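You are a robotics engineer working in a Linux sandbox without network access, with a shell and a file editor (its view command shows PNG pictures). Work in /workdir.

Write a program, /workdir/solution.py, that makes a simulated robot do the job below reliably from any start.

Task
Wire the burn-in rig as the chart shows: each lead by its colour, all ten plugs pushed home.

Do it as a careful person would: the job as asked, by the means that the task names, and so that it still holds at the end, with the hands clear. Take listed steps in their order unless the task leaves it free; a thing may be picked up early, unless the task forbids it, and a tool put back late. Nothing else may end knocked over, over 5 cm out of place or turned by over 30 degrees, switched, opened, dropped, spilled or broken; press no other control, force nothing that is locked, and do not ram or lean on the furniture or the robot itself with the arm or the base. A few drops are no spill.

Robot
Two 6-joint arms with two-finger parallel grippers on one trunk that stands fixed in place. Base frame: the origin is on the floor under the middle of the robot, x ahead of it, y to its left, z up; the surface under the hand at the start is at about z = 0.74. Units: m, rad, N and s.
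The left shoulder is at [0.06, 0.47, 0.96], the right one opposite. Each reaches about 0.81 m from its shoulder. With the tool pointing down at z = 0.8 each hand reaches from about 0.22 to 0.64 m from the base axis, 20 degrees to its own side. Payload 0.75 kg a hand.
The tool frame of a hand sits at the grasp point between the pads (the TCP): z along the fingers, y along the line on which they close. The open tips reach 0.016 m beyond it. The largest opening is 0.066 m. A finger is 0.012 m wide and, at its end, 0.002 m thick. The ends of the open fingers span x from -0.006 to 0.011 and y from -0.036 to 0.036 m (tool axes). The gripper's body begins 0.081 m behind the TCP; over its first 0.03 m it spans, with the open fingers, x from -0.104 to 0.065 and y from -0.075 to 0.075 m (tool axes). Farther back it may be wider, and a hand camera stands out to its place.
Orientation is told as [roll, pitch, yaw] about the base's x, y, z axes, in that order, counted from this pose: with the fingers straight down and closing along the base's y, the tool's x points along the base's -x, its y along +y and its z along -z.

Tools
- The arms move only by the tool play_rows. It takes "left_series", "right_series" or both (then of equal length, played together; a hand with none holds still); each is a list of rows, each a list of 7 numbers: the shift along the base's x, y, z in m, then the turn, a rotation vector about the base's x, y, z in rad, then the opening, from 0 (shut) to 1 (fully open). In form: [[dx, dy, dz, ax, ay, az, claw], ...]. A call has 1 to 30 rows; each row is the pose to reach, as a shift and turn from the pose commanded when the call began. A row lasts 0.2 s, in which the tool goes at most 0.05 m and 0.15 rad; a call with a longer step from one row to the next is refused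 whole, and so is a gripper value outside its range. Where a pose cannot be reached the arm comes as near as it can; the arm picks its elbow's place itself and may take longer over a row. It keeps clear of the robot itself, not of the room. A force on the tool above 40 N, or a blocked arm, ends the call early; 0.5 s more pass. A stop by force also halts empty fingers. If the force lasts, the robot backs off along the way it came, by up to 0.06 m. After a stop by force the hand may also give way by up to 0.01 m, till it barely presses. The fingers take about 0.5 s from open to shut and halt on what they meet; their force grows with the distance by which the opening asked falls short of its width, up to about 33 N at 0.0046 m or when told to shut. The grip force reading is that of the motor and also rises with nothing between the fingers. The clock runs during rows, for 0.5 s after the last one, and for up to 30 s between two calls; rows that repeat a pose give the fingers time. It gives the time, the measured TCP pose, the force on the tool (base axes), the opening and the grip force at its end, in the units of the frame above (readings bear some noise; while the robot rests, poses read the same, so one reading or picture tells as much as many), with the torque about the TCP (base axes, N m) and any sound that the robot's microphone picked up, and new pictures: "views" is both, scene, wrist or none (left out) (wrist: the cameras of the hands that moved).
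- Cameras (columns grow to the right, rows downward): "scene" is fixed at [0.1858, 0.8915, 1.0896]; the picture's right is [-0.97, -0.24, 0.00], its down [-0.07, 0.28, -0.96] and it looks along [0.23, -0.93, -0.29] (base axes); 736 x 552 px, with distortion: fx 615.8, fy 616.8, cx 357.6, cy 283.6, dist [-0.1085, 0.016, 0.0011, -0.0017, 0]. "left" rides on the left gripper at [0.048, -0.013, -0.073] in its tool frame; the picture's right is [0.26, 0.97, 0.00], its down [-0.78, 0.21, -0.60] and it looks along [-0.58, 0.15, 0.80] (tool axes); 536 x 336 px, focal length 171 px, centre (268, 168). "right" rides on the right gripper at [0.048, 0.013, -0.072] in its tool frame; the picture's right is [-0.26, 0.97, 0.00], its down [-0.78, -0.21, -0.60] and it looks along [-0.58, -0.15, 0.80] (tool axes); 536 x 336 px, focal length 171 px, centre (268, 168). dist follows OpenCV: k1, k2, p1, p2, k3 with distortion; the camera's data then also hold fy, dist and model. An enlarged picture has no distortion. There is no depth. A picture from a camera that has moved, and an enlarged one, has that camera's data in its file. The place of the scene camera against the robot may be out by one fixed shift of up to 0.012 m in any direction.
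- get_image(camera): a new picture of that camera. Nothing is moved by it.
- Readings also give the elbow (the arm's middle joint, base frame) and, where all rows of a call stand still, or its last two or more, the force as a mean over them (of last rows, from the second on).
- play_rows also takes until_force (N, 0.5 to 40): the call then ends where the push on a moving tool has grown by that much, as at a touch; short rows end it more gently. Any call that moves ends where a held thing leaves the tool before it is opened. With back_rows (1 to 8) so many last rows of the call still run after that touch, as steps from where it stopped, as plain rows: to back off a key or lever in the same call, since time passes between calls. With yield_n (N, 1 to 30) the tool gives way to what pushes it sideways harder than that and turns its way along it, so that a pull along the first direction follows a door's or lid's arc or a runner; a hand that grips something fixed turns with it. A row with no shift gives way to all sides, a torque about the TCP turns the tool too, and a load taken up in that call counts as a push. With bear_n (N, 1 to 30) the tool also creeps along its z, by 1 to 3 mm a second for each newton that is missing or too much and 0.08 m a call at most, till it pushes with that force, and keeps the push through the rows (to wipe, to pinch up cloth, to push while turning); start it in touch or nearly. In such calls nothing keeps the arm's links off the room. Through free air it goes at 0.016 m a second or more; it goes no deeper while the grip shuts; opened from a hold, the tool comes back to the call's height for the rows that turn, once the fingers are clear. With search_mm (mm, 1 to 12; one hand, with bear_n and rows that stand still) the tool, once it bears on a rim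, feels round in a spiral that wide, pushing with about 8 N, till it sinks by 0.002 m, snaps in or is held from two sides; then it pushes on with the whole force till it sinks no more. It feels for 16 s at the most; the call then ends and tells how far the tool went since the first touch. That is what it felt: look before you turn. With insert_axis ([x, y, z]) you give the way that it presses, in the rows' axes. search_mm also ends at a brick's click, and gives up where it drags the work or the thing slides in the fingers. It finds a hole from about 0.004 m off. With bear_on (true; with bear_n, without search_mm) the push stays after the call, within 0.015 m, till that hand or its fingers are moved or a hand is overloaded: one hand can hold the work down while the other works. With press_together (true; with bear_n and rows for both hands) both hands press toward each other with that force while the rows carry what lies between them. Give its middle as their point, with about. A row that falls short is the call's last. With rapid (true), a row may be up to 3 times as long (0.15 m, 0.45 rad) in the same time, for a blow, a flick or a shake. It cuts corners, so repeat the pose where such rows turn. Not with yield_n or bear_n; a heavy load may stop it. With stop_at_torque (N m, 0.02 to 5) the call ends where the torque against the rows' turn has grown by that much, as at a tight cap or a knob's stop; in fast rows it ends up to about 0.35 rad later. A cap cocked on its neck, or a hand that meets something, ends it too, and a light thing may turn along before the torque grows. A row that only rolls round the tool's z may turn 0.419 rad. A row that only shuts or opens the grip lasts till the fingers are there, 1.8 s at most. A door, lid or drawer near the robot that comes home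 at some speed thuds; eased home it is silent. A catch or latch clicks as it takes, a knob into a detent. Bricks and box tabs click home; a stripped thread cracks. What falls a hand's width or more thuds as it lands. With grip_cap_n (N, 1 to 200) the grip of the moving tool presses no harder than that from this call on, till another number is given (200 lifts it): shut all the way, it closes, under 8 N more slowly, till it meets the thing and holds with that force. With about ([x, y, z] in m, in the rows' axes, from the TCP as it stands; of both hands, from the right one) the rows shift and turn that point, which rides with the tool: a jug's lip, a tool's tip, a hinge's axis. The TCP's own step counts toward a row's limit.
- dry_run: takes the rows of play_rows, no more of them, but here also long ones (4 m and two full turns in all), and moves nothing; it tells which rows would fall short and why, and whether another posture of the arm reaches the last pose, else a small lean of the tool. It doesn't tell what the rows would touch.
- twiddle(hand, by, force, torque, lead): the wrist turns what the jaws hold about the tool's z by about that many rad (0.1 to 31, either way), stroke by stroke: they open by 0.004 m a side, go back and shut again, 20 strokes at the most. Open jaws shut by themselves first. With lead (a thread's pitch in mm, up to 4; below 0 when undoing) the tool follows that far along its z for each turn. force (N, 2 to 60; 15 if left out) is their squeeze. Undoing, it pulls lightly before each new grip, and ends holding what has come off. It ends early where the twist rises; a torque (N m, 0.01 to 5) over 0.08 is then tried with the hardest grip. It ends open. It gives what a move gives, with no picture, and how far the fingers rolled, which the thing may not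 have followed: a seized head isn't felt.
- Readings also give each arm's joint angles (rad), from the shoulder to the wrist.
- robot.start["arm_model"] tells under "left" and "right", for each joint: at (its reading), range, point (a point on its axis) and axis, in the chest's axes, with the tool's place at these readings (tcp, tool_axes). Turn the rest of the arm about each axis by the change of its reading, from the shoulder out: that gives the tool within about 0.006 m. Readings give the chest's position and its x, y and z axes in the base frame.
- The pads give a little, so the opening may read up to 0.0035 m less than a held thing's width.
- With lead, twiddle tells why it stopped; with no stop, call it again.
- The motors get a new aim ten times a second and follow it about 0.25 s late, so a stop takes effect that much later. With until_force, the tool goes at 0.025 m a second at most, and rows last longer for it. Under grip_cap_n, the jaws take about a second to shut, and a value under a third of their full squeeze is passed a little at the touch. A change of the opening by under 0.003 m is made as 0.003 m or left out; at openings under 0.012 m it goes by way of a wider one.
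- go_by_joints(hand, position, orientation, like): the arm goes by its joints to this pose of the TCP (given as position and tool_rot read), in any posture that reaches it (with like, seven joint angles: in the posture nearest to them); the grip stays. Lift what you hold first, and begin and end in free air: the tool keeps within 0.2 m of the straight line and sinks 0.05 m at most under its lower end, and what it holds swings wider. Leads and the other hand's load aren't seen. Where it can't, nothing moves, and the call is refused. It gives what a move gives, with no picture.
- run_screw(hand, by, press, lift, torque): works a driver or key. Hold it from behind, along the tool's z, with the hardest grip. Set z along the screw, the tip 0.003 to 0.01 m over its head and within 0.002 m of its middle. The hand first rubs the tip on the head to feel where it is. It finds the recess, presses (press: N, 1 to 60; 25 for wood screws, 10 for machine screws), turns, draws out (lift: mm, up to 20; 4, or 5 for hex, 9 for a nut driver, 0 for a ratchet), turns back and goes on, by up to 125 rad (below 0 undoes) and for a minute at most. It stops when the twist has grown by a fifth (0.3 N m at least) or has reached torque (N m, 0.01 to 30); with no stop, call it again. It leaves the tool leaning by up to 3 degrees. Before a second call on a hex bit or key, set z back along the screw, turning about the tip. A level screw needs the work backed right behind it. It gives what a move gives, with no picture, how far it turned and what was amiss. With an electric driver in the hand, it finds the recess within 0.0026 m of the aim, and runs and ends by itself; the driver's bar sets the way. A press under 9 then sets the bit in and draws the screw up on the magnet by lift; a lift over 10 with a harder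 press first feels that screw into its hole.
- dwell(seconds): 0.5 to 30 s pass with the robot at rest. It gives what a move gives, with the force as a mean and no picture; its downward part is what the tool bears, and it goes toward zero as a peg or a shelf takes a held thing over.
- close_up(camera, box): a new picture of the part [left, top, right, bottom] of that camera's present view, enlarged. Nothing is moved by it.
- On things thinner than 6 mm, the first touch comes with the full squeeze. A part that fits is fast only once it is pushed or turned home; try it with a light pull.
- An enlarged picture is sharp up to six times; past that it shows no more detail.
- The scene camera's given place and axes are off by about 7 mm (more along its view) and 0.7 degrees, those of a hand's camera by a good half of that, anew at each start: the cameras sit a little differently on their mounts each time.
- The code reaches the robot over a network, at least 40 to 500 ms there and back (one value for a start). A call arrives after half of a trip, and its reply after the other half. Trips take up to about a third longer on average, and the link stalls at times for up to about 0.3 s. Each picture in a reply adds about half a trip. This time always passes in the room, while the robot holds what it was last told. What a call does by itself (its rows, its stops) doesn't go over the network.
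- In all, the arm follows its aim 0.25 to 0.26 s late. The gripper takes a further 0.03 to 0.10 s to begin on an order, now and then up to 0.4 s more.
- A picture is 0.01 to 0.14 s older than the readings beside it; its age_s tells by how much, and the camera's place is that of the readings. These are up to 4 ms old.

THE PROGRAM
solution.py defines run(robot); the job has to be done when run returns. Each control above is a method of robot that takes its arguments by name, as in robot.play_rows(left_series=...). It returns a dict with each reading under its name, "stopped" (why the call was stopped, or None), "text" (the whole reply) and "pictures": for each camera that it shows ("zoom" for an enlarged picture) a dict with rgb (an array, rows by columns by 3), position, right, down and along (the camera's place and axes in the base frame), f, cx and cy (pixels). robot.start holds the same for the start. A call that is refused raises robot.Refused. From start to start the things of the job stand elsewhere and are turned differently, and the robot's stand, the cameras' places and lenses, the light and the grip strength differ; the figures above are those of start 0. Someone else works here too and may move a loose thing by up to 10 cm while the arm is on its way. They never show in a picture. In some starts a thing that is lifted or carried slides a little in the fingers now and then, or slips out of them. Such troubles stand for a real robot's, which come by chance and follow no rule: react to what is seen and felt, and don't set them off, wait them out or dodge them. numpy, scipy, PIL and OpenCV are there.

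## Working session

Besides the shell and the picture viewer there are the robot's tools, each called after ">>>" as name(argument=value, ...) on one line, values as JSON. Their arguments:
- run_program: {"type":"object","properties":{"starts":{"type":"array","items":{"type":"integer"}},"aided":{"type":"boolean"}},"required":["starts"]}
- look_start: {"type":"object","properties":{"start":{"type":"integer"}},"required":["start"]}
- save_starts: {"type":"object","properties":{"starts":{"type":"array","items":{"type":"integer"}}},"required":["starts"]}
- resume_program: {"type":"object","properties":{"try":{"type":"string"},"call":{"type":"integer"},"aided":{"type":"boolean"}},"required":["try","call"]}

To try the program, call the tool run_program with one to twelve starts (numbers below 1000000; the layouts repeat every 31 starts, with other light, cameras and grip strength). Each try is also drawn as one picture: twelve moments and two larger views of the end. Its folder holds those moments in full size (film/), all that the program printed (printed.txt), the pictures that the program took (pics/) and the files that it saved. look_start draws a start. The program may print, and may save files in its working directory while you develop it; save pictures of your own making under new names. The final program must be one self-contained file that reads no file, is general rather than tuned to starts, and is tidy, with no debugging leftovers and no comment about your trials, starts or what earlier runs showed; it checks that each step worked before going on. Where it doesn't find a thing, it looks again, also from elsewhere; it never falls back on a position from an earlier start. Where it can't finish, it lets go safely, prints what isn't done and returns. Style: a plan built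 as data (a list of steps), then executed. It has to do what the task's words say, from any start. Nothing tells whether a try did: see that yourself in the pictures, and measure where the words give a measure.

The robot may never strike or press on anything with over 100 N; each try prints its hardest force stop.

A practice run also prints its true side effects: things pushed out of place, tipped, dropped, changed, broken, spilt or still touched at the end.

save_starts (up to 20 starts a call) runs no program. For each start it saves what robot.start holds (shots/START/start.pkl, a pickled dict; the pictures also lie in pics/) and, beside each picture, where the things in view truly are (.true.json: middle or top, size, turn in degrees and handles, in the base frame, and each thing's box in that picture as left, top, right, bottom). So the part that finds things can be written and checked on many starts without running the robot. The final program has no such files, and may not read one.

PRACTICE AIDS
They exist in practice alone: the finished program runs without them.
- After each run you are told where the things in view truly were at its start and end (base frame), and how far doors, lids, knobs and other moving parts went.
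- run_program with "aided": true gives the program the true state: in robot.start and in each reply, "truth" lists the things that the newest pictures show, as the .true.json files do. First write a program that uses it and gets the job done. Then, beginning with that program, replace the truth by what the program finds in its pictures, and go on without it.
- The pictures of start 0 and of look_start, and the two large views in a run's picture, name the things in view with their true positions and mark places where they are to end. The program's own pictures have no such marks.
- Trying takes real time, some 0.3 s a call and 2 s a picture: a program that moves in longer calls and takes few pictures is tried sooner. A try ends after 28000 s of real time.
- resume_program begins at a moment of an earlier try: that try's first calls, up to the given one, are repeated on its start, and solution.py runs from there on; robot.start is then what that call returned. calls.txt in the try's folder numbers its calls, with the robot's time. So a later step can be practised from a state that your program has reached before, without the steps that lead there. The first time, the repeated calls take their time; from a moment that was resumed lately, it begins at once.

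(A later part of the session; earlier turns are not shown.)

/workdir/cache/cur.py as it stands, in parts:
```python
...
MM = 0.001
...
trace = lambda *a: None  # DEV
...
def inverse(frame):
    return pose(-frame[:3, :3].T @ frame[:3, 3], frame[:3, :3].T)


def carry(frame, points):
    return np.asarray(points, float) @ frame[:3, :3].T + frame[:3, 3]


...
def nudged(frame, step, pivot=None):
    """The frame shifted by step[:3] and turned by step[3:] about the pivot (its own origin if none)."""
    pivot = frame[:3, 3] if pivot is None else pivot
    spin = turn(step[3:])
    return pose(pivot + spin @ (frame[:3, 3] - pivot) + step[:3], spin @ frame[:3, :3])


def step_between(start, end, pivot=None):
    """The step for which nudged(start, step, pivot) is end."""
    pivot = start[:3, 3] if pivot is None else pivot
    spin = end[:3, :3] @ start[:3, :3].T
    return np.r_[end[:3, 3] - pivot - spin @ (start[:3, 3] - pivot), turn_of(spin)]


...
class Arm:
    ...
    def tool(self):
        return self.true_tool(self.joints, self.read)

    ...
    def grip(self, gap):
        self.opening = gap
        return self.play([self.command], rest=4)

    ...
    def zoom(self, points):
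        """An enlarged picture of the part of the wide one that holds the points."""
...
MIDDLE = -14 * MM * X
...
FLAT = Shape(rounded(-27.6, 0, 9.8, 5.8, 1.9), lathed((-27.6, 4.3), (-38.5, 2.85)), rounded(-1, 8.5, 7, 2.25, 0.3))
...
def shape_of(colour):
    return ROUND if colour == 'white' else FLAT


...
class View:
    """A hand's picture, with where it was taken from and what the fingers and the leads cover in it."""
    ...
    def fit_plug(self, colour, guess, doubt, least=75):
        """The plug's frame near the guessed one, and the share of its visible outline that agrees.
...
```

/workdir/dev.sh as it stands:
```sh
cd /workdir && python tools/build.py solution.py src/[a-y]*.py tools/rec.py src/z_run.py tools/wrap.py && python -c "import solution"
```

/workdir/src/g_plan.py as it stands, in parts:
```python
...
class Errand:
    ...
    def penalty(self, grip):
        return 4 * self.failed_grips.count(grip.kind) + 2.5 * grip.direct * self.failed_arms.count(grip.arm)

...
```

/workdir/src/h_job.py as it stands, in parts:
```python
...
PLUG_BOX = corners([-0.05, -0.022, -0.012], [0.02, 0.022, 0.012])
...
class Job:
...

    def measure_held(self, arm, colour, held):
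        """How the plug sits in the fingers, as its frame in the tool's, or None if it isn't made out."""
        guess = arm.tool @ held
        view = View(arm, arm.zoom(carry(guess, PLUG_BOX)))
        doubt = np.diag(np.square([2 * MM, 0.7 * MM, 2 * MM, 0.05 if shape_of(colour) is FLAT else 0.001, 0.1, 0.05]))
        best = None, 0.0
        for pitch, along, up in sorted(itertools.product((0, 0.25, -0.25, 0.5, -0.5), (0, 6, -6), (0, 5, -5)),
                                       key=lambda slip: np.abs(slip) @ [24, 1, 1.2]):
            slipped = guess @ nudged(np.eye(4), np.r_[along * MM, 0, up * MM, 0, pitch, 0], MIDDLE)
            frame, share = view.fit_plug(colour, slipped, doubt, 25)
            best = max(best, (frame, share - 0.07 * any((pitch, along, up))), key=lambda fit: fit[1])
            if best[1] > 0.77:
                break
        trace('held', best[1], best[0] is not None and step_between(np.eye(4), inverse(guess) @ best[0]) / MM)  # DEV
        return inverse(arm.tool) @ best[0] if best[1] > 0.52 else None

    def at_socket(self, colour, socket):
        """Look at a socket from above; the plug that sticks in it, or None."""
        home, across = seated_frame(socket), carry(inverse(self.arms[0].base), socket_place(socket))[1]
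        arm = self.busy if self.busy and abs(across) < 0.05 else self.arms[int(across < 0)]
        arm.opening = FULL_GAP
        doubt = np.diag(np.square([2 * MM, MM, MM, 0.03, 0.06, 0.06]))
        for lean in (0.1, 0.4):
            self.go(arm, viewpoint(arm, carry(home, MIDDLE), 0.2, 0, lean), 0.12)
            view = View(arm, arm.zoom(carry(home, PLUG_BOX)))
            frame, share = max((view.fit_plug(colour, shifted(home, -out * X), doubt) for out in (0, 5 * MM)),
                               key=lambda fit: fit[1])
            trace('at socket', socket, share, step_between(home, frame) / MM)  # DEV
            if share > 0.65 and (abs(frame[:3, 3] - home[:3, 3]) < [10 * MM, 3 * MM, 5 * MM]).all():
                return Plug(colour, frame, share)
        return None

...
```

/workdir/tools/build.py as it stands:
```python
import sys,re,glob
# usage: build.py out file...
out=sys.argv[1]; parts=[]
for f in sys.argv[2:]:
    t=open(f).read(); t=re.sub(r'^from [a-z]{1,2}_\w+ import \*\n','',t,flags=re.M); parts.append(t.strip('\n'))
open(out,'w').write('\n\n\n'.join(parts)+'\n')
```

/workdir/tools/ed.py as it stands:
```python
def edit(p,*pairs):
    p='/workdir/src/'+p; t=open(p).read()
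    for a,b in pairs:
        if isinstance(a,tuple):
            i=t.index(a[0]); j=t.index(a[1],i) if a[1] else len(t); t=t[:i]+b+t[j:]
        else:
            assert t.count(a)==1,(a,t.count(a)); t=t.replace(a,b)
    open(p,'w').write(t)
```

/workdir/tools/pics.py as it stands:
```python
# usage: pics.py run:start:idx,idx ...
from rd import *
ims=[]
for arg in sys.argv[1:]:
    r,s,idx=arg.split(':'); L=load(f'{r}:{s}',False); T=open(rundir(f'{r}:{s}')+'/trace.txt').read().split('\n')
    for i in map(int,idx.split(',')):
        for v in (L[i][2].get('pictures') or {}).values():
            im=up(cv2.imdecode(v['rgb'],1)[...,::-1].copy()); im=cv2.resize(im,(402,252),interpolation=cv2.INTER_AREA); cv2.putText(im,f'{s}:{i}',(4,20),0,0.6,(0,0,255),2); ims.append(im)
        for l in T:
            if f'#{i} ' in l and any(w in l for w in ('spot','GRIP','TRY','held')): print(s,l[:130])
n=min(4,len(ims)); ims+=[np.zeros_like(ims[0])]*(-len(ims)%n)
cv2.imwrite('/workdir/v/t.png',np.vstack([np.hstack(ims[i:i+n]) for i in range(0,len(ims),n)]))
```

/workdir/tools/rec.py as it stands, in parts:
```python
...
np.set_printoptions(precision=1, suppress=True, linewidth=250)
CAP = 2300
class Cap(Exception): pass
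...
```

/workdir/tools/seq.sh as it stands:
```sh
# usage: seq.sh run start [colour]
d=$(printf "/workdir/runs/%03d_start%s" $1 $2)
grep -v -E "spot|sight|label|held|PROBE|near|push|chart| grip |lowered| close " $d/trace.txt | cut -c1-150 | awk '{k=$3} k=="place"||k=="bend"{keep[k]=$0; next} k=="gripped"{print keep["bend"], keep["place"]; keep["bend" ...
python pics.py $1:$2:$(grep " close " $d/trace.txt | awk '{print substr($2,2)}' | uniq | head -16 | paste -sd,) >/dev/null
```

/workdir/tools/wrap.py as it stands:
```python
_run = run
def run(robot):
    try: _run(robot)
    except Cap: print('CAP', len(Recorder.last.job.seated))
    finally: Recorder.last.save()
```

View /workdir/v/t.png

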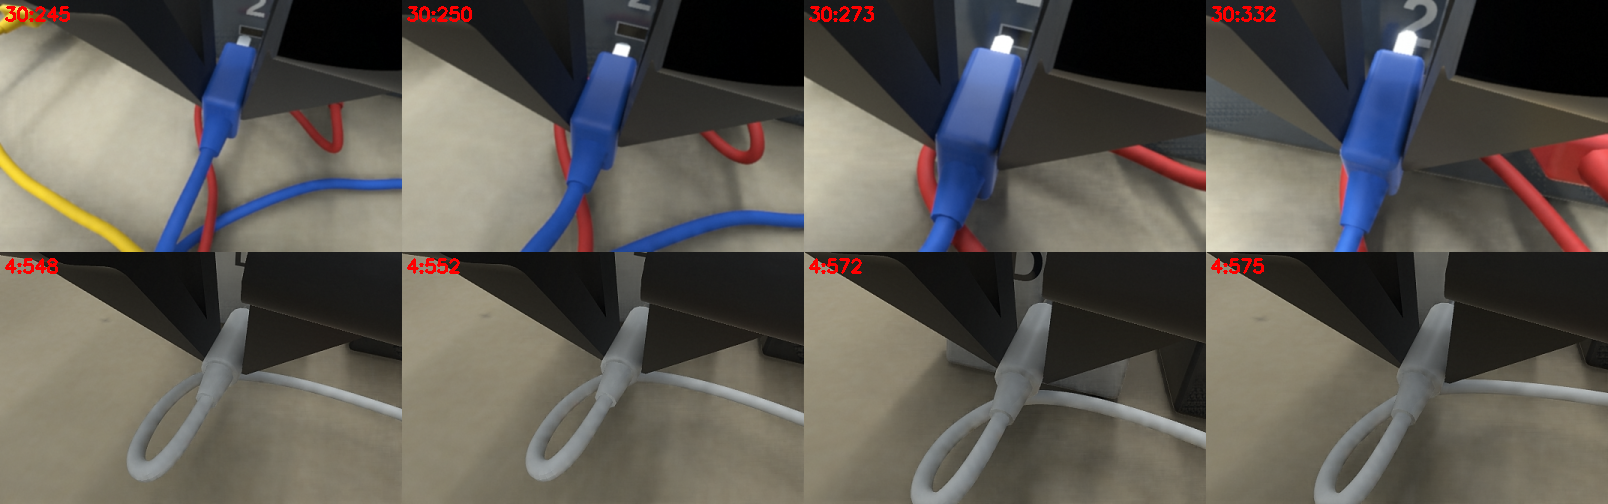

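```bash
cd /workdir/tools; cat > e.py <<'E'
from ed import edit
edit('h_job.py',(("    def measure_held(","    def at_socket("),'''    def measure_held(self, arm, colour, held):
        """How the plug sits in the fingers, as its frame in the tool's, or None if it isn't made out.

        It may have slid or tipped between the pads, though a small slip is likelier; they keep it from turning aside.
        """
        guess = arm.tool @ held
        view = View(arm, arm.zoom(carry(guess, PLUG_BOX)))
        doubt = np.diag(np.square([2 * MM, 0.7 * MM, 2 * MM, 0.05 if shape_of(colour) is FLAT else 0.001, 0.1, 0.025]))
        best, score = None, 0.0
        for pitch, along, up in sorted(itertools.product((0, 0.25, -0.25, 0.5, -0.5), (0, 6, -6), (0, 5, -5)),
                                       key=lambda slip: np.abs(slip) @ [24, 1, 1.2]):
            slipped = guess @ nudged(np.eye(4), np.r_[along * MM, 0, up * MM, 0, pitch, 0], MIDDLE)
            frame, share = view.fit_plug(colour, slipped, doubt, 25)
            slip, aside = step_between(np.eye(4), inverse(guess) @ frame, MIDDLE), abs(frame[:3, 0] @ arm.tool[:3, 1])
            share -= 10 * np.linalg.norm(slip[:3]) + 0.4 * abs(slip[4]) + 4 * max(0, aside - 0.02)
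            if share > score:
                best, score = frame, share
            if score > 0.72:
                break
        trace('held', score, best is not None and step_between(np.eye(4), inverse(guess) @ best) / MM)  # DEV
        return inverse(arm.tool) @ best if score > 0.52 else None

'''))
edit('g_plan.py',("self.failed_arms.count(grip.arm)","self.failed_arms[-2:].count(grip.arm)"))
E
python e.py; sed -i 's/^CAP = 2300/CAP = 3200/' rec.py; cd ..; grep -n "STOP" runs/048*/trace.txt | cut -c1-210; awk '/TRY blue SOURCE 2/{f=1} /TRY yellow DOCK B/{f=0} f' runs/048_start84/trace.txt | grep "GRIP\|gripped\|push\|snap\|STOP\|lowered" | cut -c1-190 | head -48
```

```text
runs/048_start78/trace.txt:245: 370 #214 STOP stopped in row 6 (right hand): the arm was blocked; the commanded pose is now the measured one
runs/048_start79/trace.txt:122: 126 #57 STOP stopped in row 1 (right hand): the held thing left the tool; the commanded pose is now the measured one
runs/048_start84/trace.txt:189: 326 #148 STOP stopped in row 5 (left hand): the arm was blocked; the commanded pose is now the measured one
runs/048_start84/trace.txt:382: 908 #445 STOP stopped in row 3 (right hand): the held thing left the tool; the commanded pose is now the measured one
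 110 #58 GRIP [-15.3 125.9 5.8] 74.57 0.00 0.00 (left relay 39.00 0.00 0 -0.43 7.00 8.50)
 123 #58 lowered [-1.8 -4.1 3.5 -3.1 -7.5 -7.3]
 128 #58 gripped 0.00 1.61 [-1.5 -5. 4.2 -6.9 -6.5 -7.2]
 144 #75 GRIP [-13.4 127.6 6.6] 76.98 0.00 0.00 (left relay 39.00 0.00 3.14 -0.43 7.00 8.50)
 162 #75 lowered [-1.7 -1.6 3.9 -0.2 3.5 2. ]
 167 #75 gripped 0.00 1.61 [-1.6 -4.6 5.2 -8. -4. -3. ]
 190 #97 GRIP [-13.8 126.9 6.7] 76.77 0.00 0.00 (right relay 50.00 0.40 0 -0.32 12.00 8.50)
 206 #97 lowered [ 0.3 0.6 0.6 1.5 -0.6 -4. ]
 211 #97 gripped 2.50 1.99 [ 0.1 1.1 0.6 4.7 1. -3.4]
 251 #127 GRIP [-165.1 198. 7.1] 97.78 0.00 0.00 (left direct 14.00 0.55 0.00 0.00 12.00 8.50)
 267 #127 lowered [-0.1 -0.7 0. -7.6 -0.2 0.8]
 269 #127 gripped 18.80 0.00 [-0.7 0.1 0.5 -2.9 2.1 2. ]
 307 #148 push 4 0.00 [ 0.1 -0.3 0. -0.9 -2. -0.5] [-10. 5.9 0.2] [0. 0. 0. 0. 0. 0.] 18.80 None 
 309 #148 push 8 0.00 [ 0.3 -0.3 0.6 5.2 -7. -4. ] [-15.2 9.7 -0.5] [-1.8 1.2 0.1 0. 0. 0. ] 18.80 None 
 311 #148 push 12 0.00 [ 0.4 -0.3 0.5 7.8 -9. -6.5] [-14.1 1.7 -1.5] [-4. 3.5 -0.1 -0. 0. 0. ] 18.80 None 
 312 #148 push 15 0.00 [ 0.4 -0.3 -0.1 13.8 -17. -12.9] [-11.7 -7.8 2.8] [-4.6 3.4 -0.5 -0. 0.1 0. ] 18.80 None 
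 314 #148 push 16.00 0.00 [ 0.8 -1.2 2.4 9.6 26. -6.7] [-23.6 13.5 -2. ] [-3.6 0.5 0.3 -0.1 0.1 0.1] 18.80 None 
 316 #148 push 17.00 0.00 [ 0. -0.9 -0.7 9.5 -63. -5.2] [-13.6 -8.2 3.2] [-5.9 3.9 -0.3 -0.1 0.2 0.1] 18.80 None 
 317 #148 push 18.00 0.00 [ 0.3 -1.7 3.8 45.5 -25.3 0.9] [-23.6 12.9 -2. ] [-4.9 0.9 0.7 -0.2 0.3 0.1] 18.80 None 
 319 #148 push 19.00 2.50 [ 0.4 -2.8 1. -40.2 -21.6 -5.8] [-10.2 -9.3 2.1] [-6.5 4.1 0.1 -0.2 0.4 0.1] 18.80 None 
 321 #148 push 20.00 0.00 [ 0.3 -2.9 2.9 -12.4 -19.4 37.4] [-24.2 9.3 -1.7] [-4.3 0.5 0.7 -0.2 0.5 0.2] 18.80 None 
 322 #148 push 21.00 3.00 [ 0.5 -2.3 0.9 -4.6 -24. -39.5] [-12.6 -8. 1.8] [-5.6 2.7 0.2 -0.2 0.6 0.2] 18.80 None 
 324 #148 push 22.00 3.00 [ 1.1 -3.5 3.9 -8.9 23. -7.9] [-25.9 13.3 -1.4] [-3.6 -0.7 0.7 -0.1 0.6 0.2] 18.80 None 
 326 #148 STOP stopped in row 5 (left hand): the arm was blocked; the commanded pose is now the measured one
 326 #148 push 23.00 0.00 [ -0.9 -2.2 0.3 3.9 -60. 5.1] [-19.2 -8.6 3.8] [-5.3 2.3 0.3 -0.1 0.8 0.2] 18.80 None d): the arm was blocked; the commanded pose
 326 #148 no snap [ -8.9 -6.9 -1.6 -1.2 -56.8 -6.1]
 350 #183 push 4 0.00 [ 0.1 -0.2 -0.2 0. -2. -0. ] [-15.5 13.6 4.8] [0. 0. 0. 0. 0. 0.] 18.80 None 
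 352 #183 push 8 0.00 [ 0.3 0. -0.7 8. -9.9 -4.6] [-13.9 5. 2.2] [-3.5 3.5 1.4 -0. 0. 0. ] 18.80 None 
 354 #183 push 12 0.00 [ 3.1 0.7 -0.8 12.3 -13.9 -5.2] [-16.7 7.6 0.8] [-5.2 4.4 2.1 -0. 0. 0. ] 18.80 None 
 356 #183 push 15 0.00 [ 3.5 0.7 -0.9 14.9 -13.9 -8.7] [-22.5 10.2 1.5] [-6.7 6. 2.3 -0.1 0.1 0. ] 18.80 None 
 357 #183 push 16.00 0.00 [ 3.9 0.5 0.3 20.1 29.1 -6.2] [-18.2 6.1 -1.4] [-8.9 8.5 2.8 -0.1 0.2 0.1] 18.80 None 
 359 #183 push 17.00 0.00 [ 4.2 0.9 -2.2 17. -57.8 4.7] [-12.6 -10.1 4.4] [-9.6 9.7 2.4 -0.2 0.2 0.1] 18.80 None 
 361 #183 push 18.00 0.00 [ 4.7 0. -0.8 51.5 -14.9 5.9] [-22.2 10.1 -3.2] [-8.3 6.1 3.7 -0.3 0.3 0.1] 18.80 None 
 362 #183 push 19.00 3.00 [ 6.3 1. -1.2 -22.1 -25.4 -0.8] [-9.6 -9.1 3.6] [-9.5 8.5 2.7 -0.3 0.3 0.1] 18.80 None 
 364 #183 HEARD snap
 364 #183 push 20.00 0.00 [ 8.4 -0.2 -0.9 5. -17.8 46.5] [-26.1 11.4 -2.1] [-7.2 4.9 3.8 -0.4 0.4 0.1] 18.80 snap 
 366 #183 snap [ 1. -0.2 -0.3 10.7 -9.3 8. ]
```

```bash
cd /workdir; sh dev.sh; cp solution.py cache/dev_049.py
```

```text
(no output)
```

>>> run_program(starts=[115,105,100,87,89,96,98,99,103,112,91,104])

```text
start 115: the program ran to its end; ended at 2932 s after 1442 calls; force stops 0; side effects: none; picture: runs/049_start115/film.png
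truly, at the start (base frame, m): red lead middle [0.38, 0.044, 0.743]; red plug middle [0.421, 0.312, 0.746], turned -6.0 degrees; red plug middle [0.328, -0.223, 0.746], turned 166.0 degrees; yellow lead middle [0.478, 0.06, 0.743]; yellow plug middle [0.496, 0.291, 0.746], turned -4.0 degrees; yellow plug middle [0.465, -0.17, 0.746], turned 176.0 degrees; green lead middle [0.395, -0.038, 0.743]; green plug middle [0.467, 0.222, 0.746], turned -14.0 degrees; green plug middle [0.334, -0.302, 0.746], turned 164.0 degrees; blue lead middle [0.427, -0.183, 0.744]; blue plug middle [0.493, 0.076, 0.746], turned -15.0 degrees; blue plug middle [0.395, -0.449, 0.746], turned -177.0 degrees; white lead middle [0.414, 0.041, 0.743]; white plug middle [0.352, 0.392, 0.746], turned 10.0 degrees; white plug middle [0.468, -0.312, 0.746], turned -173.0 degrees
truly, at the end (base frame, m): red lead middle [0.369, 0.088, 0.76]; red plug middle [0.493, 0.235, 0.77], turned -89.0 degrees; red plug middle [0.492, -0.05, 0.77], turned -89.0 degrees; yellow lead middle [0.421, 0.043, 0.764]; yellow plug middle [0.493, 0.124, 0.77], turned -87.0 degrees; yellow plug middle [0.493, 0.034, 0.771], turned -89.0 degrees; green lead middle [0.408, -0.097, 0.764]; green plug middle [0.493, -0.225, 0.77], turned -91.0 degrees; green plug middle [0.491, -0.093, 0.769], turned -86.0 degrees; blue lead middle [0.428, -0.117, 0.757]; blue plug middle [0.493, -0.007, 0.769], turned -92.0 degrees; blue plug middle [0.493, -0.334, 0.77], turned -92.0 degrees; white lead middle [0.398, 0.08, 0.759]; white plug middle [0.494, 0.335, 0.77], turned -89.0 degrees; white plug middle [0.494, -0.134, 0.769], turned 86.0 degrees
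10 of 10 plugs are home.

start 105: the program ran to its end; ended at 1396 s after 771 calls; force stops 0; side effects: none; picture: runs/049_start105/film.png
truly, at the start (base frame, m): red lead middle [0.406, 0.106, 0.743]; red plug middle [0.373, 0.376, 0.746], turned 6.0 degrees; red plug middle [0.444, -0.163, 0.746], turned -172.0 degrees; yellow lead middle [0.417, 0.001, 0.744]; yellow plug middle [0.429, 0.232, 0.746], turned 5.0 degrees; yellow plug middle [0.395, -0.229, 0.746], turned 176.0 degrees; green lead middle [0.245, -0.076, 0.743]; green plug middle [0.25, 0.196, 0.746], turned -1.0 degrees; green plug middle [0.24, -0.347, 0.746], turned 179.0 degrees; blue lead middle [0.431, -0.183, 0.743]; blue plug middle [0.447, 0.088, 0.746], turned -3.0 degrees; blue plug middle [0.418, -0.454, 0.746], turned 177.0 degrees; white lead middle [0.317, 0.062, 0.742]; white plug middle [0.294, 0.418, 0.746], turned 4.0 degrees; white plug middle [0.34, -0.294, 0.746], turned -176.0 degrees
truly, at the end (base frame, m): red lead middle [0.338, 0.073, 0.752]; red plug middle [0.443, 0.235, 0.77], turned -91.0 degrees; red plug middle [0.443, -0.051, 0.77], turned -86.0 degrees; yellow lead middle [0.348, 0.033, 0.755]; yellow plug middle [0.443, 0.125, 0.77], turned -90.0 degrees; yellow plug middle [0.443, 0.034, 0.77], turned -89.0 degrees; green lead middle [0.303, -0.153, 0.751]; green plug middle [0.443, -0.092, 0.77], turned -91.0 degrees; green plug middle [0.442, -0.225, 0.769], turned -91.0 degrees; blue lead middle [0.34, -0.151, 0.752]; blue plug middle [0.443, -0.008, 0.77], turned -91.0 degrees; blue plug middle [0.443, -0.335, 0.77], turned -91.0 degrees; white lead middle [0.304, 0.087, 0.749]; white plug middle [0.443, 0.335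, 0.77], turned -90.0 degrees; white plug middle [0.443, -0.134, 0.77], turned -90.0 degrees
10 of 10 plugs are home.

start 100: the program ran to its end; ended at 1226 s after 769 calls; force stops 0; side effects: none; picture: runs/049_start100/film.png
truly, at the start (base frame, m): red lead middle [0.277, 0.046, 0.743]; red plug middle [0.261, 0.317, 0.746], turned 2.0 degrees; red plug middle [0.287, -0.224, 0.746], turned -177.0 degrees; yellow lead middle [0.403, 0.012, 0.744]; yellow plug middle [0.419, 0.242, 0.746], turned -4.0 degrees; yellow plug middle [0.384, -0.218, 0.746], turned -180.0 degrees; green lead middle [0.306, -0.181, 0.743]; green plug middle [0.253, 0.085, 0.746], turned 15.0 degrees; green plug middle [0.346, -0.45, 0.746], turned -172.0 degrees; blue lead middle [0.398, -0.104, 0.743]; blue plug middle [0.34, 0.158, 0.746], turned 20.0 degrees; blue plug middle [0.444, -0.371, 0.746], turned -168.0 degrees; white lead middle [0.398, 0.079, 0.754]; white plug middle [0.328, 0.421, 0.746], turned 17.0 degrees; white plug middle [0.51, -0.227, 0.805], turned -125.0 degrees
truly, at the end (base frame, m): red lead middle [0.327, 0.116, 0.752]; red plug middle [0.443, 0.285, 0.77], turned -89.0 degrees; red plug middle [0.443, 0.0, 0.77], turned -89.0 degrees; yellow lead middle [0.375, 0.063, 0.757]; yellow plug middle [0.443, 0.175, 0.769], turned -89.0 degrees; yellow plug middle [0.443, 0.083, 0.77], turned -88.0 degrees; green lead middle [0.308, -0.087, 0.752]; green plug middle [0.443, -0.042, 0.77], turned -90.0 degrees; green plug middle [0.443, -0.175, 0.769], turned -90.0 degrees; blue lead middle [0.335, -0.117, 0.752]; blue plug middle [0.443, 0.042, 0.77], turned -91.0 degrees; blue plug middle [0.443, -0.285, 0.77],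 turned -90.0 degrees; white lead middle [0.345, 0.154, 0.752]; white plug middle [0.443, 0.385, 0.77], turned -90.0 degrees; white plug middle [0.444, -0.084, 0.77], turned -90.0 degrees
10 of 10 plugs are home.

start 87: the program ran to its end; ended at 1282 s after 638 calls; force stops 0; side effects: none; picture: runs/049_start87/film.png
truly, at the start (base frame, m): red lead middle [0.277, 0.011, 0.743]; red plug middle [0.242, 0.279, 0.746], turned 9.0 degrees; red plug middle [0.273, -0.259, 0.746], turned 172.0 degrees; yellow lead middle [0.434, 0.156, 0.743]; yellow plug middle [0.433, 0.388, 0.746], turned 0.0 degrees; yellow plug middle [0.434, -0.075, 0.746], turned -180.0 degrees; green lead middle [0.279, -0.108, 0.743]; green plug middle [0.236, 0.159, 0.746], turned 10.0 degrees; green plug middle [0.308, -0.377, 0.749], turned -177.0 degrees; blue lead middle [0.367, -0.082, 0.743]; blue plug middle [0.355, 0.187, 0.746], turned 0.0 degrees; blue plug middle [0.386, -0.35, 0.746], turned -179.0 degrees; white lead middle [0.367, -0.098, 0.743]; white plug middle [0.444, 0.249, 0.746], turned -10.0 degrees; white plug middle [0.304, -0.448, 0.746], turned 168.0 degrees
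truly, at the end (base frame, m): red lead middle [0.318, 0.137, 0.752]; red plug middle [0.443, 0.285, 0.77], turned -90.0 degrees; red plug middle [0.443, 0.0, 0.77], turned -89.0 degrees; yellow lead middle [0.356, 0.162, 0.756]; yellow plug middle [0.443, 0.175, 0.77], turned -91.0 degrees; yellow plug middle [0.443, 0.084, 0.769], turned -88.0 degrees; green lead middle [0.31, -0.081, 0.753]; green plug middle [0.443, -0.042, 0.77], turned -90.0 degrees; green plug middle [0.443, -0.173, 0.77], turned -94.0 degrees; blue lead middle [0.325, -0.113, 0.751]; blue plug middle [0.443, 0.042, 0.77], turned -90.0 degrees; blue plug middle [0.443, -0.284, 0.77], turned -93.0 degrees; white lead middle [0.392, 0.078, 0.762]; white plug middle [0.442, 0.385, 0.769], turned 92.0 degrees; white plug middle [0.443, -0.083, 0.77], turned -91.0 degrees
10 of 10 plugs are home.

start 89: the program ran to its end; ended at 1119 s after 644 calls; force stops 0; side effects: none; picture: runs/049_start89/film.png
truly, at the start (base frame, m): red lead middle [0.397, 0.118, 0.744]; red plug middle [0.356, 0.386, 0.746], turned 8.0 degrees; red plug middle [0.438, -0.15, 0.75], turned -175.0 degrees; yellow lead middle [0.395, 0.008, 0.744]; yellow plug middle [0.397, 0.239, 0.746], turned 3.0 degrees; yellow plug middle [0.392, -0.223, 0.746], turned 180.0 degrees; green lead middle [0.293, -0.181, 0.743]; green plug middle [0.267, 0.089, 0.746], turned 5.0 degrees; green plug middle [0.319, -0.452, 0.746], turned -175.0 degrees; blue lead middle [0.443, -0.161, 0.743]; blue plug middle [0.448, 0.11, 0.746], turned -1.0 degrees; blue plug middle [0.437, -0.432, 0.746], turned 179.0 degrees; white lead middle [0.416, -0.165, 0.742]; white plug middle [0.435, 0.19, 0.746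], turned 1.0 degrees; white plug middle [0.395, -0.52, 0.746], turned 177.0 degrees
truly, at the end (base frame, m): red lead middle [0.336, 0.069, 0.752]; red plug middle [0.443, 0.235, 0.77], turned -90.0 degrees; red plug middle [0.443, -0.05, 0.77], turned -91.0 degrees; yellow lead middle [0.357, 0.027, 0.758]; yellow plug middle [0.443, 0.125, 0.77], turned -90.0 degrees; yellow plug middle [0.443, 0.034, 0.77], turned -88.0 degrees; green lead middle [0.304, -0.157, 0.753]; green plug middle [0.443, -0.092, 0.77], turned -90.0 degrees; green plug middle [0.443, -0.225, 0.77], turned -90.0 degrees; blue lead middle [0.353, -0.133, 0.753]; blue plug middle [0.443, -0.007, 0.769], turned -91.0 degrees; blue plug middle [0.444, -0.335, 0.77], turned -91.0 degrees; white lead middle [0.37, 0.062, 0.751]; white plug middle [0.444, 0.335, 0.77], turned 90.0 degrees; white plug middle [0.443, -0.133, 0.77], turned -93.0 degrees
10 of 10 plugs are home.

start 96: the program ran to its end; ended at 1065 s after 629 calls; force stops 0; side effects: none; picture: runs/049_start96/film.png
truly, at the start (base frame, m): red lead middle [0.373, 0.126, 0.744]; red plug middle [0.327, 0.388, 0.746], turned -4.0 degrees; red plug middle [0.434, -0.137, 0.746], turned -167.0 degrees; yellow lead middle [0.416, -0.05, 0.743]; yellow plug middle [0.423, 0.182, 0.746], turned -2.0 degrees; yellow plug middle [0.41, -0.281, 0.746], turned 178.0 degrees; green lead middle [0.214, -0.078, 0.743]; green plug middle [0.214, 0.194, 0.746], turned 0.0 degrees; green plug middle [0.213, -0.349, 0.746], turned 180.0 degrees; blue lead middle [0.323, -0.114, 0.743]; blue plug middle [0.322, 0.155, 0.746], turned 11.0 degrees; blue plug middle [0.29, -0.383, 0.746], turned 172.0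 degrees; white lead middle [0.355, 0.012, 0.742]; white plug middle [0.38, 0.367, 0.746], turned 5.0 degrees; white plug middle [0.328, -0.344, 0.746], turned 176.0 degrees; wiring chart middle [0.78, -0.157, 0.873], turned -76.0 degrees
truly, at the end (base frame, m): red lead middle [0.325, 0.067, 0.753]; red plug middle [0.443, 0.235, 0.77], turned -89.0 degrees; red plug middle [0.443, -0.05, 0.77], turned -89.0 degrees; yellow lead middle [0.341, 0.032, 0.756]; yellow plug middle [0.443, 0.125, 0.77], turned -89.0 degrees; yellow plug middle [0.443, 0.034, 0.77], turned -89.0 degrees; green lead middle [0.304, -0.16, 0.752]; green plug middle [0.443, -0.092, 0.77], turned -90.0 degrees; green plug middle [0.443, -0.225, 0.77], turned -90.0 degrees; blue lead middle [0.355, -0.128, 0.753]; blue plug middle [0.443, -0.007, 0.77], turned -92.0 degrees; blue plug middle [0.443, -0.335, 0.77], turned -90.0 degrees; white lead middle [0.334, 0.064, 0.749]; white plug middle [0.443, 0.335, 0.769], turned -90.0 degrees; white plug middle [0.444, -0.134, 0.77], turned -89.0 degrees
10 of 10 plugs are home.

start 98: the program ran to its end; ended at 919 s after 579 calls; force stops 0; side effects: none; picture: runs/049_start98/film.png
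truly, at the start (base frame, m): red lead middle [0.328, 0.03, 0.743]; red plug middle [0.318, 0.302, 0.746], turned 3.0 degrees; red plug middle [0.338, -0.241, 0.746], turned -175.0 degrees; yellow lead middle [0.469, -0.036, 0.743]; yellow plug middle [0.485, 0.195, 0.746], turned -4.0 degrees; yellow plug middle [0.454, -0.267, 0.746], turned 176.0 degrees; green lead middle [0.287, -0.098, 0.743]; green plug middle [0.263, 0.172, 0.746], turned 5.0 degrees; green plug middle [0.31, -0.369, 0.746], turned -175.0 degrees; blue lead middle [0.426, -0.095, 0.743]; blue plug middle [0.41, 0.176, 0.746], turned 3.0 degrees; blue plug middle [0.442, -0.366, 0.746], turned -177.0 degrees; white lead middle [0.35, 0.014, 0.742]; white plug middle [0.333, 0.37, 0.746], turned 1.0 degrees; white plug middle [0.349, -0.341, 0.746], turned 170.0 degrees
truly, at the end (base frame, m): red lead middle [0.368, 0.084, 0.753]; red plug middle [0.493, 0.235, 0.77], turned -90.0 degrees; red plug middle [0.493, -0.05, 0.77], turned -89.0 degrees; yellow lead middle [0.378, 0.071, 0.756]; yellow plug middle [0.493, 0.125, 0.77], turned -90.0 degrees; yellow plug middle [0.493, 0.034, 0.77], turned -89.0 degrees; green lead middle [0.353, -0.16, 0.752]; green plug middle [0.493, -0.092, 0.77], turned -90.0 degrees; green plug middle [0.493, -0.225, 0.77], turned -89.0 degrees; blue lead middle [0.377, -0.161, 0.751]; blue plug middle [0.493, -0.008, 0.77], turned -91.0 degrees; blue plug middle [0.493, -0.335, 0.77], turned -90.0 degrees; white lead middle [0.36, 0.077, 0.749]; white plug middle [0.493, 0.335, 0.77], turned -90.0 degrees; white plug middle [0.493, -0.134, 0.77], turned -89.0 degrees
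10 of 10 plugs are home.

start 99: the program ran to its end; ended at 947 s after 615 calls; force stops 0; side effects: none; picture: runs/049_start99/film.png
truly, at the start (base frame, m): red lead middle [0.367, 0.133, 0.743]; red plug middle [0.386, 0.404, 0.746], turned -4.0 degrees; red plug middle [0.347, -0.137, 0.746], turned 176.0 degrees; yellow lead middle [0.479, 0.007, 0.743]; yellow plug middle [0.48, 0.239, 0.746], turned 0.0 degrees; yellow plug middle [0.477, -0.224, 0.746], turned 180.0 degrees; green lead middle [0.3, -0.023, 0.743]; green plug middle [0.264, 0.246, 0.746], turned 8.0 degrees; green plug middle [0.337, -0.292, 0.746], turned -172.0 degrees; blue lead middle [0.432, -0.009, 0.743]; blue plug middle [0.443, 0.262, 0.746], turned -2.0 degrees; blue plug middle [0.42, -0.28, 0.746], turned 178.0 degrees; white lead middle [0.401, -0.109, 0.742]; white plug middle [0.39, 0.248, 0.746], turned 2.0 degrees; white plug middle [0.413, -0.466, 0.746], turned -178.0 degrees
truly, at the end (base frame, m): red lead middle [0.368, 0.094, 0.752]; red plug middle [0.493, 0.235, 0.77], turned -90.0 degrees; red plug middle [0.493, -0.051, 0.77], turned -88.0 degrees; yellow lead middle [0.4, 0.018, 0.753]; yellow plug middle [0.493, 0.125, 0.77], turned -88.0 degrees; yellow plug middle [0.493, 0.034, 0.77], turned -89.0 degrees; green lead middle [0.354, -0.16, 0.752]; green plug middle [0.493, -0.092, 0.77], turned -91.0 degrees; green plug middle [0.493, -0.225, 0.77], turned -90.0 degrees; blue lead middle [0.421, -0.123, 0.752]; blue plug middle [0.493, -0.008, 0.771], turned -89.0 degrees; blue plug middle [0.493, -0.335, 0.77], turned -91.0 degrees; white lead middle [0.407, 0.053, 0.75]; white plug middle [0.493, 0.335, 0.77],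 turned 91.0 degrees; white plug middle [0.494, -0.134, 0.77], turned -90.0 degrees
10 of 10 plugs are home.

start 103: the program ran to its end; ended at 1056 s after 638 calls; force stops 0; side effects: none; picture: runs/049_start103/film.png
truly, at the start (base frame, m): red lead middle [0.289, 0.155, 0.743]; red plug middle [0.279, 0.427, 0.746], turned 2.0 degrees; red plug middle [0.299, -0.116, 0.746], turned -178.0 degrees; yellow lead middle [0.428, 0.088, 0.744]; yellow plug middle [0.421, 0.319, 0.746], turned 4.0 degrees; yellow plug middle [0.445, -0.143, 0.746], turned -175.0 degrees; green lead middle [0.235, 0.046, 0.743]; green plug middle [0.248, 0.317, 0.746], turned -3.0 degrees; green plug middle [0.221, -0.225, 0.746], turned 177.0 degrees; blue lead middle [0.432, -0.124, 0.743]; blue plug middle [0.447, 0.144, 0.746], turned 5.0 degrees; blue plug middle [0.414, -0.393, 0.746], turned 176.0 degrees; white lead middle [0.362, 0.004, 0.742]; white plug middle [0.349, 0.36, 0.746], turned 2.0 degrees; white plug middle [0.375, -0.353, 0.746], turned -178.0 degrees
truly, at the end (base frame, m): red lead middle [0.319, 0.181, 0.752]; yellow lead middle [0.325, 0.188, 0.755]; yellow plug middle [0.443, 0.225, 0.77], turned -91.0 degrees; yellow plug middle [0.443, 0.134, 0.77], turned -89.0 degrees; green lead middle [0.305, -0.044, 0.752]; green plug middle [0.443, 0.008, 0.77], turned -90.0 degrees; green plug middle [0.443, -0.125, 0.77], turned -90.0 degrees; blue lead middle [0.337, -0.047, 0.752]; blue plug middle [0.443, 0.092, 0.77], turned -91.0 degrees; blue plug middle [0.443, -0.235, 0.77], turned -90.0 degrees; white lead middle [0.342, 0.149, 0.75]; white plug middle [0.443, 0.435, 0.77], turned -90.0 degrees; white plug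 middle [0.443, -0.035, 0.77], turned -88.0 degrees
10 of 10 plugs are home.

start 112: the program ran to its end; ended at 1036 s after 666 calls; force stops 0; side effects: none; picture: runs/049_start112/film.png
truly, at the start (base frame, m): red lead middle [0.276, 0.072, 0.743]; red plug middle [0.262, 0.343, 0.746], turned 3.0 degrees; red plug middle [0.29, -0.199, 0.746], turned -177.0 degrees; yellow lead middle [0.419, 0.037, 0.744]; yellow plug middle [0.425, 0.264, 0.746], turned -5.0 degrees; yellow plug middle [0.371, -0.183, 0.746], turned 166.0 degrees; green lead middle [0.217, 0.075, 0.743]; green plug middle [0.221, 0.347, 0.746], turned -1.0 degrees; green plug middle [0.214, -0.196, 0.746], turned 179.0 degrees; blue lead middle [0.352, -0.095, 0.744]; blue plug middle [0.433, 0.158, 0.748], turned -29.0 degrees; blue plug middle [0.313, -0.361, 0.746], turned 168.0 degrees; white lead middle [0.384, 0.032, 0.742]; white plug middle [0.347, 0.385, 0.746], turned 7.0 degrees; white plug middle [0.429, -0.32, 0.746], turned -176.0 degrees; wiring chart middle [0.787, -0.058, 0.873], turned -81.0 degrees
truly, at the end (base frame, m): red lead middle [0.318, 0.188, 0.752]; red plug middle [0.443, 0.335, 0.77], turned -90.0 degrees; red plug middle [0.443, 0.05, 0.77], turned -90.0 degrees; yellow lead middle [0.336, 0.147, 0.753]; yellow plug middle [0.443, 0.225, 0.77], turned -90.0 degrees; yellow plug middle [0.443, 0.134, 0.77], turned -89.0 degrees; green lead middle [0.306, -0.041, 0.752]; green plug middle [0.443, 0.009, 0.77], turned -92.0 degrees; green plug middle [0.443, -0.125, 0.77], turned -89.0 degrees; blue lead middle [0.326, -0.064, 0.751]; blue plug middle [0.443, 0.092, 0.769], turned -90.0 degrees; blue plug middle [0.443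, -0.235, 0.77], turned -91.0 degrees; white lead middle [0.356, 0.163, 0.751]; white plug middle [0.443, 0.435, 0.769], turned -98.0 degrees; white plug middle [0.444, -0.034, 0.77], turned -90.0 degrees
10 of 10 plugs are home.

start 91: the program ran to its end; ended at 1097 s after 640 calls; force stops 0; side effects: none; picture: runs/049_start91/film.png
truly, at the start (base frame, m): red lead middle [0.286, 0.086, 0.743]; red plug middle [0.26, 0.355, 0.746], turned 15.0 degrees; red plug middle [0.301, -0.184, 0.746], turned -172.0 degrees; yellow lead middle [0.448, 0.026, 0.743]; yellow plug middle [0.448, 0.257, 0.746], turned 0.0 degrees; yellow plug middle [0.446, -0.206, 0.746], turned -180.0 degrees; green lead middle [0.274, -0.085, 0.743]; green plug middle [0.253, 0.185, 0.746], turned 6.0 degrees; green plug middle [0.292, -0.356, 0.746], turned -176.0 degrees; blue lead middle [0.36, -0.041, 0.743]; blue plug middle [0.348, 0.23, 0.746], turned 3.0 degrees; blue plug middle [0.372, -0.312, 0.746], turned -177.0 degrees; white lead middle [0.383, 0.072, 0.742]; white plug middle [0.35, 0.427, 0.746], turned 5.0 degrees; white plug middle [0.415, -0.283, 0.746], turned -175.0 degrees
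truly, at the end (base frame, m): red lead middle [0.321, 0.13, 0.753]; red plug middle [0.443, 0.285, 0.77], turned -90.0 degrees; red plug middle [0.443, 0.0, 0.77], turned -89.0 degrees; yellow lead middle [0.332, 0.112, 0.754]; yellow plug middle [0.443, 0.176, 0.77], turned -91.0 degrees; yellow plug middle [0.443, 0.084, 0.77], turned -89.0 degrees; green lead middle [0.304, -0.107, 0.753]; green plug middle [0.443, -0.041, 0.77], turned -93.0 degrees; green plug middle [0.443, -0.175, 0.77], turned -90.0 degrees; blue lead middle [0.325, -0.113, 0.751]; blue plug middle [0.443, 0.042, 0.77], turned -91.0 degrees; blue plug middle [0.442, -0.285, 0.769], turned -91.0 degrees; white lead middle [0.316, 0.126, 0.749]; white plug middle [0.443, 0.385, 0.77], turned -90.0 degrees; white plug middle [0.443, -0.084, 0.769], turned -89.0 degrees
10 of 10 plugs are home.

start 104: the program ran to its end; ended at 1014 s after 622 calls; force stops 0; side effects: none; picture: runs/049_start104/film.png
truly, at the start (base frame, m): red lead middle [0.362, 0.012, 0.743]; red plug middle [0.381, 0.283, 0.746], turned -8.0 degrees; red plug middle [0.357, -0.259, 0.746], turned 179.0 degrees; yellow lead middle [0.473, -0.001, 0.743]; yellow plug middle [0.483, 0.23, 0.746], turned -3.0 degrees; yellow plug middle [0.476, -0.232, 0.746], turned -174.0 degrees; green lead middle [0.297, -0.138, 0.743]; green plug middle [0.281, 0.133, 0.746], turned 3.0 degrees; green plug middle [0.313, -0.409, 0.746], turned -177.0 degrees; blue lead middle [0.452, -0.216, 0.743]; blue plug middle [0.408, 0.051, 0.746], turned 8.0 degrees; blue plug middle [0.488, -0.486, 0.746], turned -172.0 degrees; white lead middle [0.38, 0.017, 0.742]; white plug middle [0.345, 0.37,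 0.746], turned 8.0 degrees; white plug middle [0.441, -0.329, 0.746], turned -156.0 degrees
truly, at the end (base frame, m): red lead middle [0.386, 0.059, 0.752]; red plug middle [0.493, 0.235, 0.77], turned -90.0 degrees; red plug middle [0.492, -0.051, 0.77], turned -89.0 degrees; yellow lead middle [0.382, 0.064, 0.756]; yellow plug middle [0.493, 0.125, 0.77], turned -90.0 degrees; yellow plug middle [0.493, 0.034, 0.77], turned -89.0 degrees; green lead middle [0.354, -0.162, 0.753]; green plug middle [0.493, -0.092, 0.77], turned -90.0 degrees; green plug middle [0.493, -0.225, 0.77], turned -89.0 degrees; blue lead middle [0.374, -0.171, 0.751]; blue plug middle [0.493, -0.009, 0.769], turned -87.0 degrees; blue plug middle [0.493, -0.335, 0.77], turned -90.0 degrees; white lead middle [0.379, 0.116, 0.751]; white plug middle [0.494, 0.335, 0.769], turned -90.0 degrees; white plug middle [0.494, -0.134, 0.77], turned -91.0 degrees
10 of 10 plugs are home.
```

```bash
cd /workdir; python tools/stat.py 49
```

```text
87 1277s  y>S1:r(6.1)d+ b>DD:d+ b>S2:d+ y>DB:r(5.8)d+ g>DC:r(6.1)d+ w>SDC:d+ w>PDC:d+ r>S3:rd+ r>DA:d+ g>S4:r(19.5)d+
89 1114s  b>S2:rxr(6.1)d+ r>S3:r(19.5)d+ b>DD:r(6.1)d+ y>DB:d+ w>SDC:d+ y>S1:d+ g>DC:d+ g>S4:rd+ w>PDC:d+ r>DA:d+
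91 1092s  y>DB:r(6.0)d+ y>S1:r(2.2)d+ w>SDC:d+ b>DD:d+ w>PDC:d+ b>S2:rd+ r>S3:r(6.3)d+ g>DC:d+ r>DA:d+ g>S4:r(20.2)d+
96 1060s  r>S3:rd+ y>DB:r(20.0)d+ y>S1:d+ w>PDC:d+ w>SDC:d+ r>DA:d+ b>S2:r(20.4)d+ b>DD:d+ g>DC:r(20.0)d+ g>S4:r(19.6)d+
98 915s  y>S1:rd+ b>DD:d+ b>S2:d+ y>DB:r(5.7)d+ w>SDC:d+ r>S3:rd+ w>PDC:d+ r>DA:d+ g>DC:d+ g>S4:d+
99 944s  y>DB:r(5.2)d+ y>S1:r(20.0)d+ b>S2:d+ b>DD:r(5.6)d+ w>SDC:d+ w>PDC:d+ r>DA:d+ r>S3:d+ g>DC:d+ g>S4:rd+
100 1222s [F] w>SDC:d+ b>DD:d+ y>DB:r(19.5)d+ y>S1:rrd+ g>DC:d+ b>S2:d^xd+ r>S3:d+ r>DA:d+ g>S4:r(20.0)d+ w>PDC:d+
103 1052s  b>S2:r(6.3)d+ y>S1:rd+ y>DB:d+ b>DD:rd+ w>SDC:d+ w>PDC:d+ r>S3:d+ r>DA:d+ g>S4:rd+ g>DC:r(19.9)d+
104 1010s  y>DB:r(4.7)d+ w>SDC:d+ b>DD:d+ b>S2:d+ y>S1:rrrd+ r>DA:d+ r>S3:d+ w>PDC:d+ g>DC:d+ g>S4:d+
105 1391s  b>S2:r(5.4)d+ r>S3:r(4.7)rxd+ y>DB:r(6.1)d+ b>DD:r(19.8)d+ y>S1:rd+ r>DA:d+ w>SDC:?T(0.0)rd+ w>PDC:d+ g>S4:rd+ g>DC:rFd+
112 1032s  b>S2:r(1.7)d+ w>SDC:d+ y>DB:r(5.9)d+ y>S1:rd+ w>PDC:d+ b>DD:d+ r>S3:rd+ r>DA:d+ g>S4:r(20.2)d+ g>DC:r(19.4)d+
115 2928s  b>S2:r(2.9)d+ y>DB:r(5.3)d+ g>S4:r(19.5)r(5.7)r(5.5)rxr(5.3)rr(12.7)xr(6.2)d+ y>S1:rrr(19.5)GT(2.0)rr(2.8)r(6.0)d+ w>SDC:r(5.6)d!d!r(3.4)rx?TGT(2.1)rd+ r>DA:d+ b>DD:d+ w>PDC:d+ g>DC:GT(2.9)rrd+ r>S3:d+
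```

```bash
cd /workdir/tools; grep -h "STOP\|HEARD [tp]" ../runs/049*/trace.txt | cut -c1-170; grep "at socket" ../runs/049_start103/trace.txt | cut -c1-100 | grep "DOCK A\|SOURCE 3"; sh seq.sh 49 115 | grep -v "laid\|HEARD\| snap\|seat \|lock" | sed -n '11,62p' | cut -c1-135
```

```text
1254 #687 STOP stopped in row 2 (right hand): the force on the tool changed by as much as was asked (hand on the robot's body); the commanded pose now lies on the row's l
1029 #619 at socket DOCK A 0.99 [ 0.7 0. 0.4 -2.2 5. 4. ]
1038 #627 at socket SOURCE 3 0.99 [ 1. 0.1 0.5 -3.9 5.7 -0.6]
291 #156 gripped 18.80
 328 #176 SEATED DOCK B
 339 #200 GRIP [-40. 272.6 1.8] 79.41 -0.12 0.00 (left relay 14.00 0.14 0 -0.11 12.00 1.50)
 339 #200 bend -0.05  339 #200 place 10.08 ([-60. 135. 6.] 45.00)
355 #200 gripped 19.50
 427 #228 GRIP [-62.8 140.4 11.5] 39.94 0.00 0.97 (right relay 39.00 0.40 0 -0.54 12.00 8.50)
 427 #228 bend 0.35  427 #228 place 24.04 ([-180. 60. 6.] 90.00)
459 #228 gripped 5.70
 519 #259 GRIP [-238. 32.9 10. ] 170.16 0.00 1.30 (left relay 39.00 0.00 0 -0.87 12.00 8.50)
 519 #259 bend 0.00  519 #259 place 8.94 ([-210. 195. 6.] 180.00)
542 #259 gripped 5.50
 606 #293 GRIP [-212.7 212.1 10.2] 138.38 0.00 0.95 (left relay 14.00 0.00 0 -0.20 12.00 1.50)
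 628 #293 NOT PICKED True
 669 #314 GRIP [-216.1 224. 9.8] 123.82 0.00 1.01 (left relay 39.00 0.00 3.14 -0.58 12.00 8.50)
 669 #314 bend 0.00  669 #314 place 28.86 ([-180. 255. 6.] 135.00)
699 #314 gripped 5.30
 738 #347 GRIP [-167.6 261.4 9.7] 96.32 0.00 0.79 (left relay 14.00 0.00 0 -0.20 7.00 8.50)
 738 #347 bend 2.20  738 #347 place 27.15 ([-240. -15. 6.] 0.00)
766 #347 gripped 19.20
 870 #385 GRIP [-285.5 -30. 11.9] -52.94 0.00 0.74 (right relay 39.00 0.40 3.14 -0.94 12.00 8.50)
 870 #385 bend 0.00  870 #385 place 17.61 ([-120. -240. 6.] 0.00)
909 #385 gripped 12.70
 913 #385 NOT PICKED True
1013 #450 GRIP [-128.5 -166.2 9.5] -95.33 0.00 -1.55 (right relay 39.00 0.00 0 1.12 12.00 8.50)
1013 #450 bend 0.05 1013 #450 place 3.56 ([-120. -240. 6.] 0.00)
1027 #450 gripped 6.20
1061 #476 GRIP [-119.8 -255.6 8.4] -11.07 0.00 -0.29 (right direct 14.00 0.45 0.00 0.00 12.00 8.50)
1079 #476 gripped 18.90
1123 #498 SEATED SOURCE 4
1133 #522 GRIP [ -60.7 -137.2 5.5] -66.48 0.00 0.00 (right relay 14.00 0.00 0 0 12.00 8.50)
1133 #522 bend -0.05 1133 #522 place 7.98 ([-195. -75. 6.] -45.00)
1147 #522 gripped 18.90
1184 #547 GRIP [-196.8 -82.7 8. ] -59.11 0.00 0.19 (left relay 14.00 0.40 0 -0.11 12.00 8.50)
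1184 #547 bend -1.05 1184 #547 place 5.74 ([-195. 30. 6.] -90.00)
1202 #547 gripped 18.80
1252 #579 GRIP [-195.1 -18.1 15.1] -41.13 0.51 0.46 (right relay 14.00 0.46 0 -0.11 7.00 8.50)
1252 #579 bend -2.20 1252 #579 place 23.65 ([-195. -75. 6.] -90.00)
1272 #579 gripped 19.50
1337 #617 NO GRIP ([-194.4 -73.6 14.6] -86.42 0.55 -0.28)
1354 #624 TUG 16 [-0.2 -0.1 0. ] ([-101.8 50.7 14.4] (left relay 14.00 0 0 0 13.00 8.50)) [-104.9 179.9 2. ] [-0.2 0. 0. ]
1316 #611 bend -1.30 1316 #611 place 10.08 ([-195. 90. 6.] 90.00)
1382 #624 gripped 2.00
1420 #656 GRIP [-173.4 -8.4 12.6] -49.98 0.54 0.00 (right relay 14.00 0.27 0 0 12.00 1.50)
1420 #656 bend -1.60 1420 #656 place 6.91 ([-240. -15. 6.] -90.00)
1438 #656 gripped 19.00
1487 #688 GRIP [-217.6 -23.4 12.6] -78.04 0.54 0.00 (right relay 50.00 0.27 0 0.00 12.00 8.50)
1487 #688 bend -1.50 1487 #688 place 9.42 ([-90. 135. 6.] 45.00)
1502 #688 gripped 2.80
1588 #717 GRIP [-112.4 110.4 16.1] 43.55 0.16 -0.88 (left relay 39.00 0.08 0 0.45 12.00 8.50)
1588 #717 bend 0.30 1588 #717 place 19.08 ([-90. 420. 6.] 0.00)
1624 #717 gripped 6.00
1664 #744 GRIP [-107.2 415.1 8.7] 42.10 0.40 0.00 (left direct 14.00 0.45 0.00 0.00 12.00 8.50)
```

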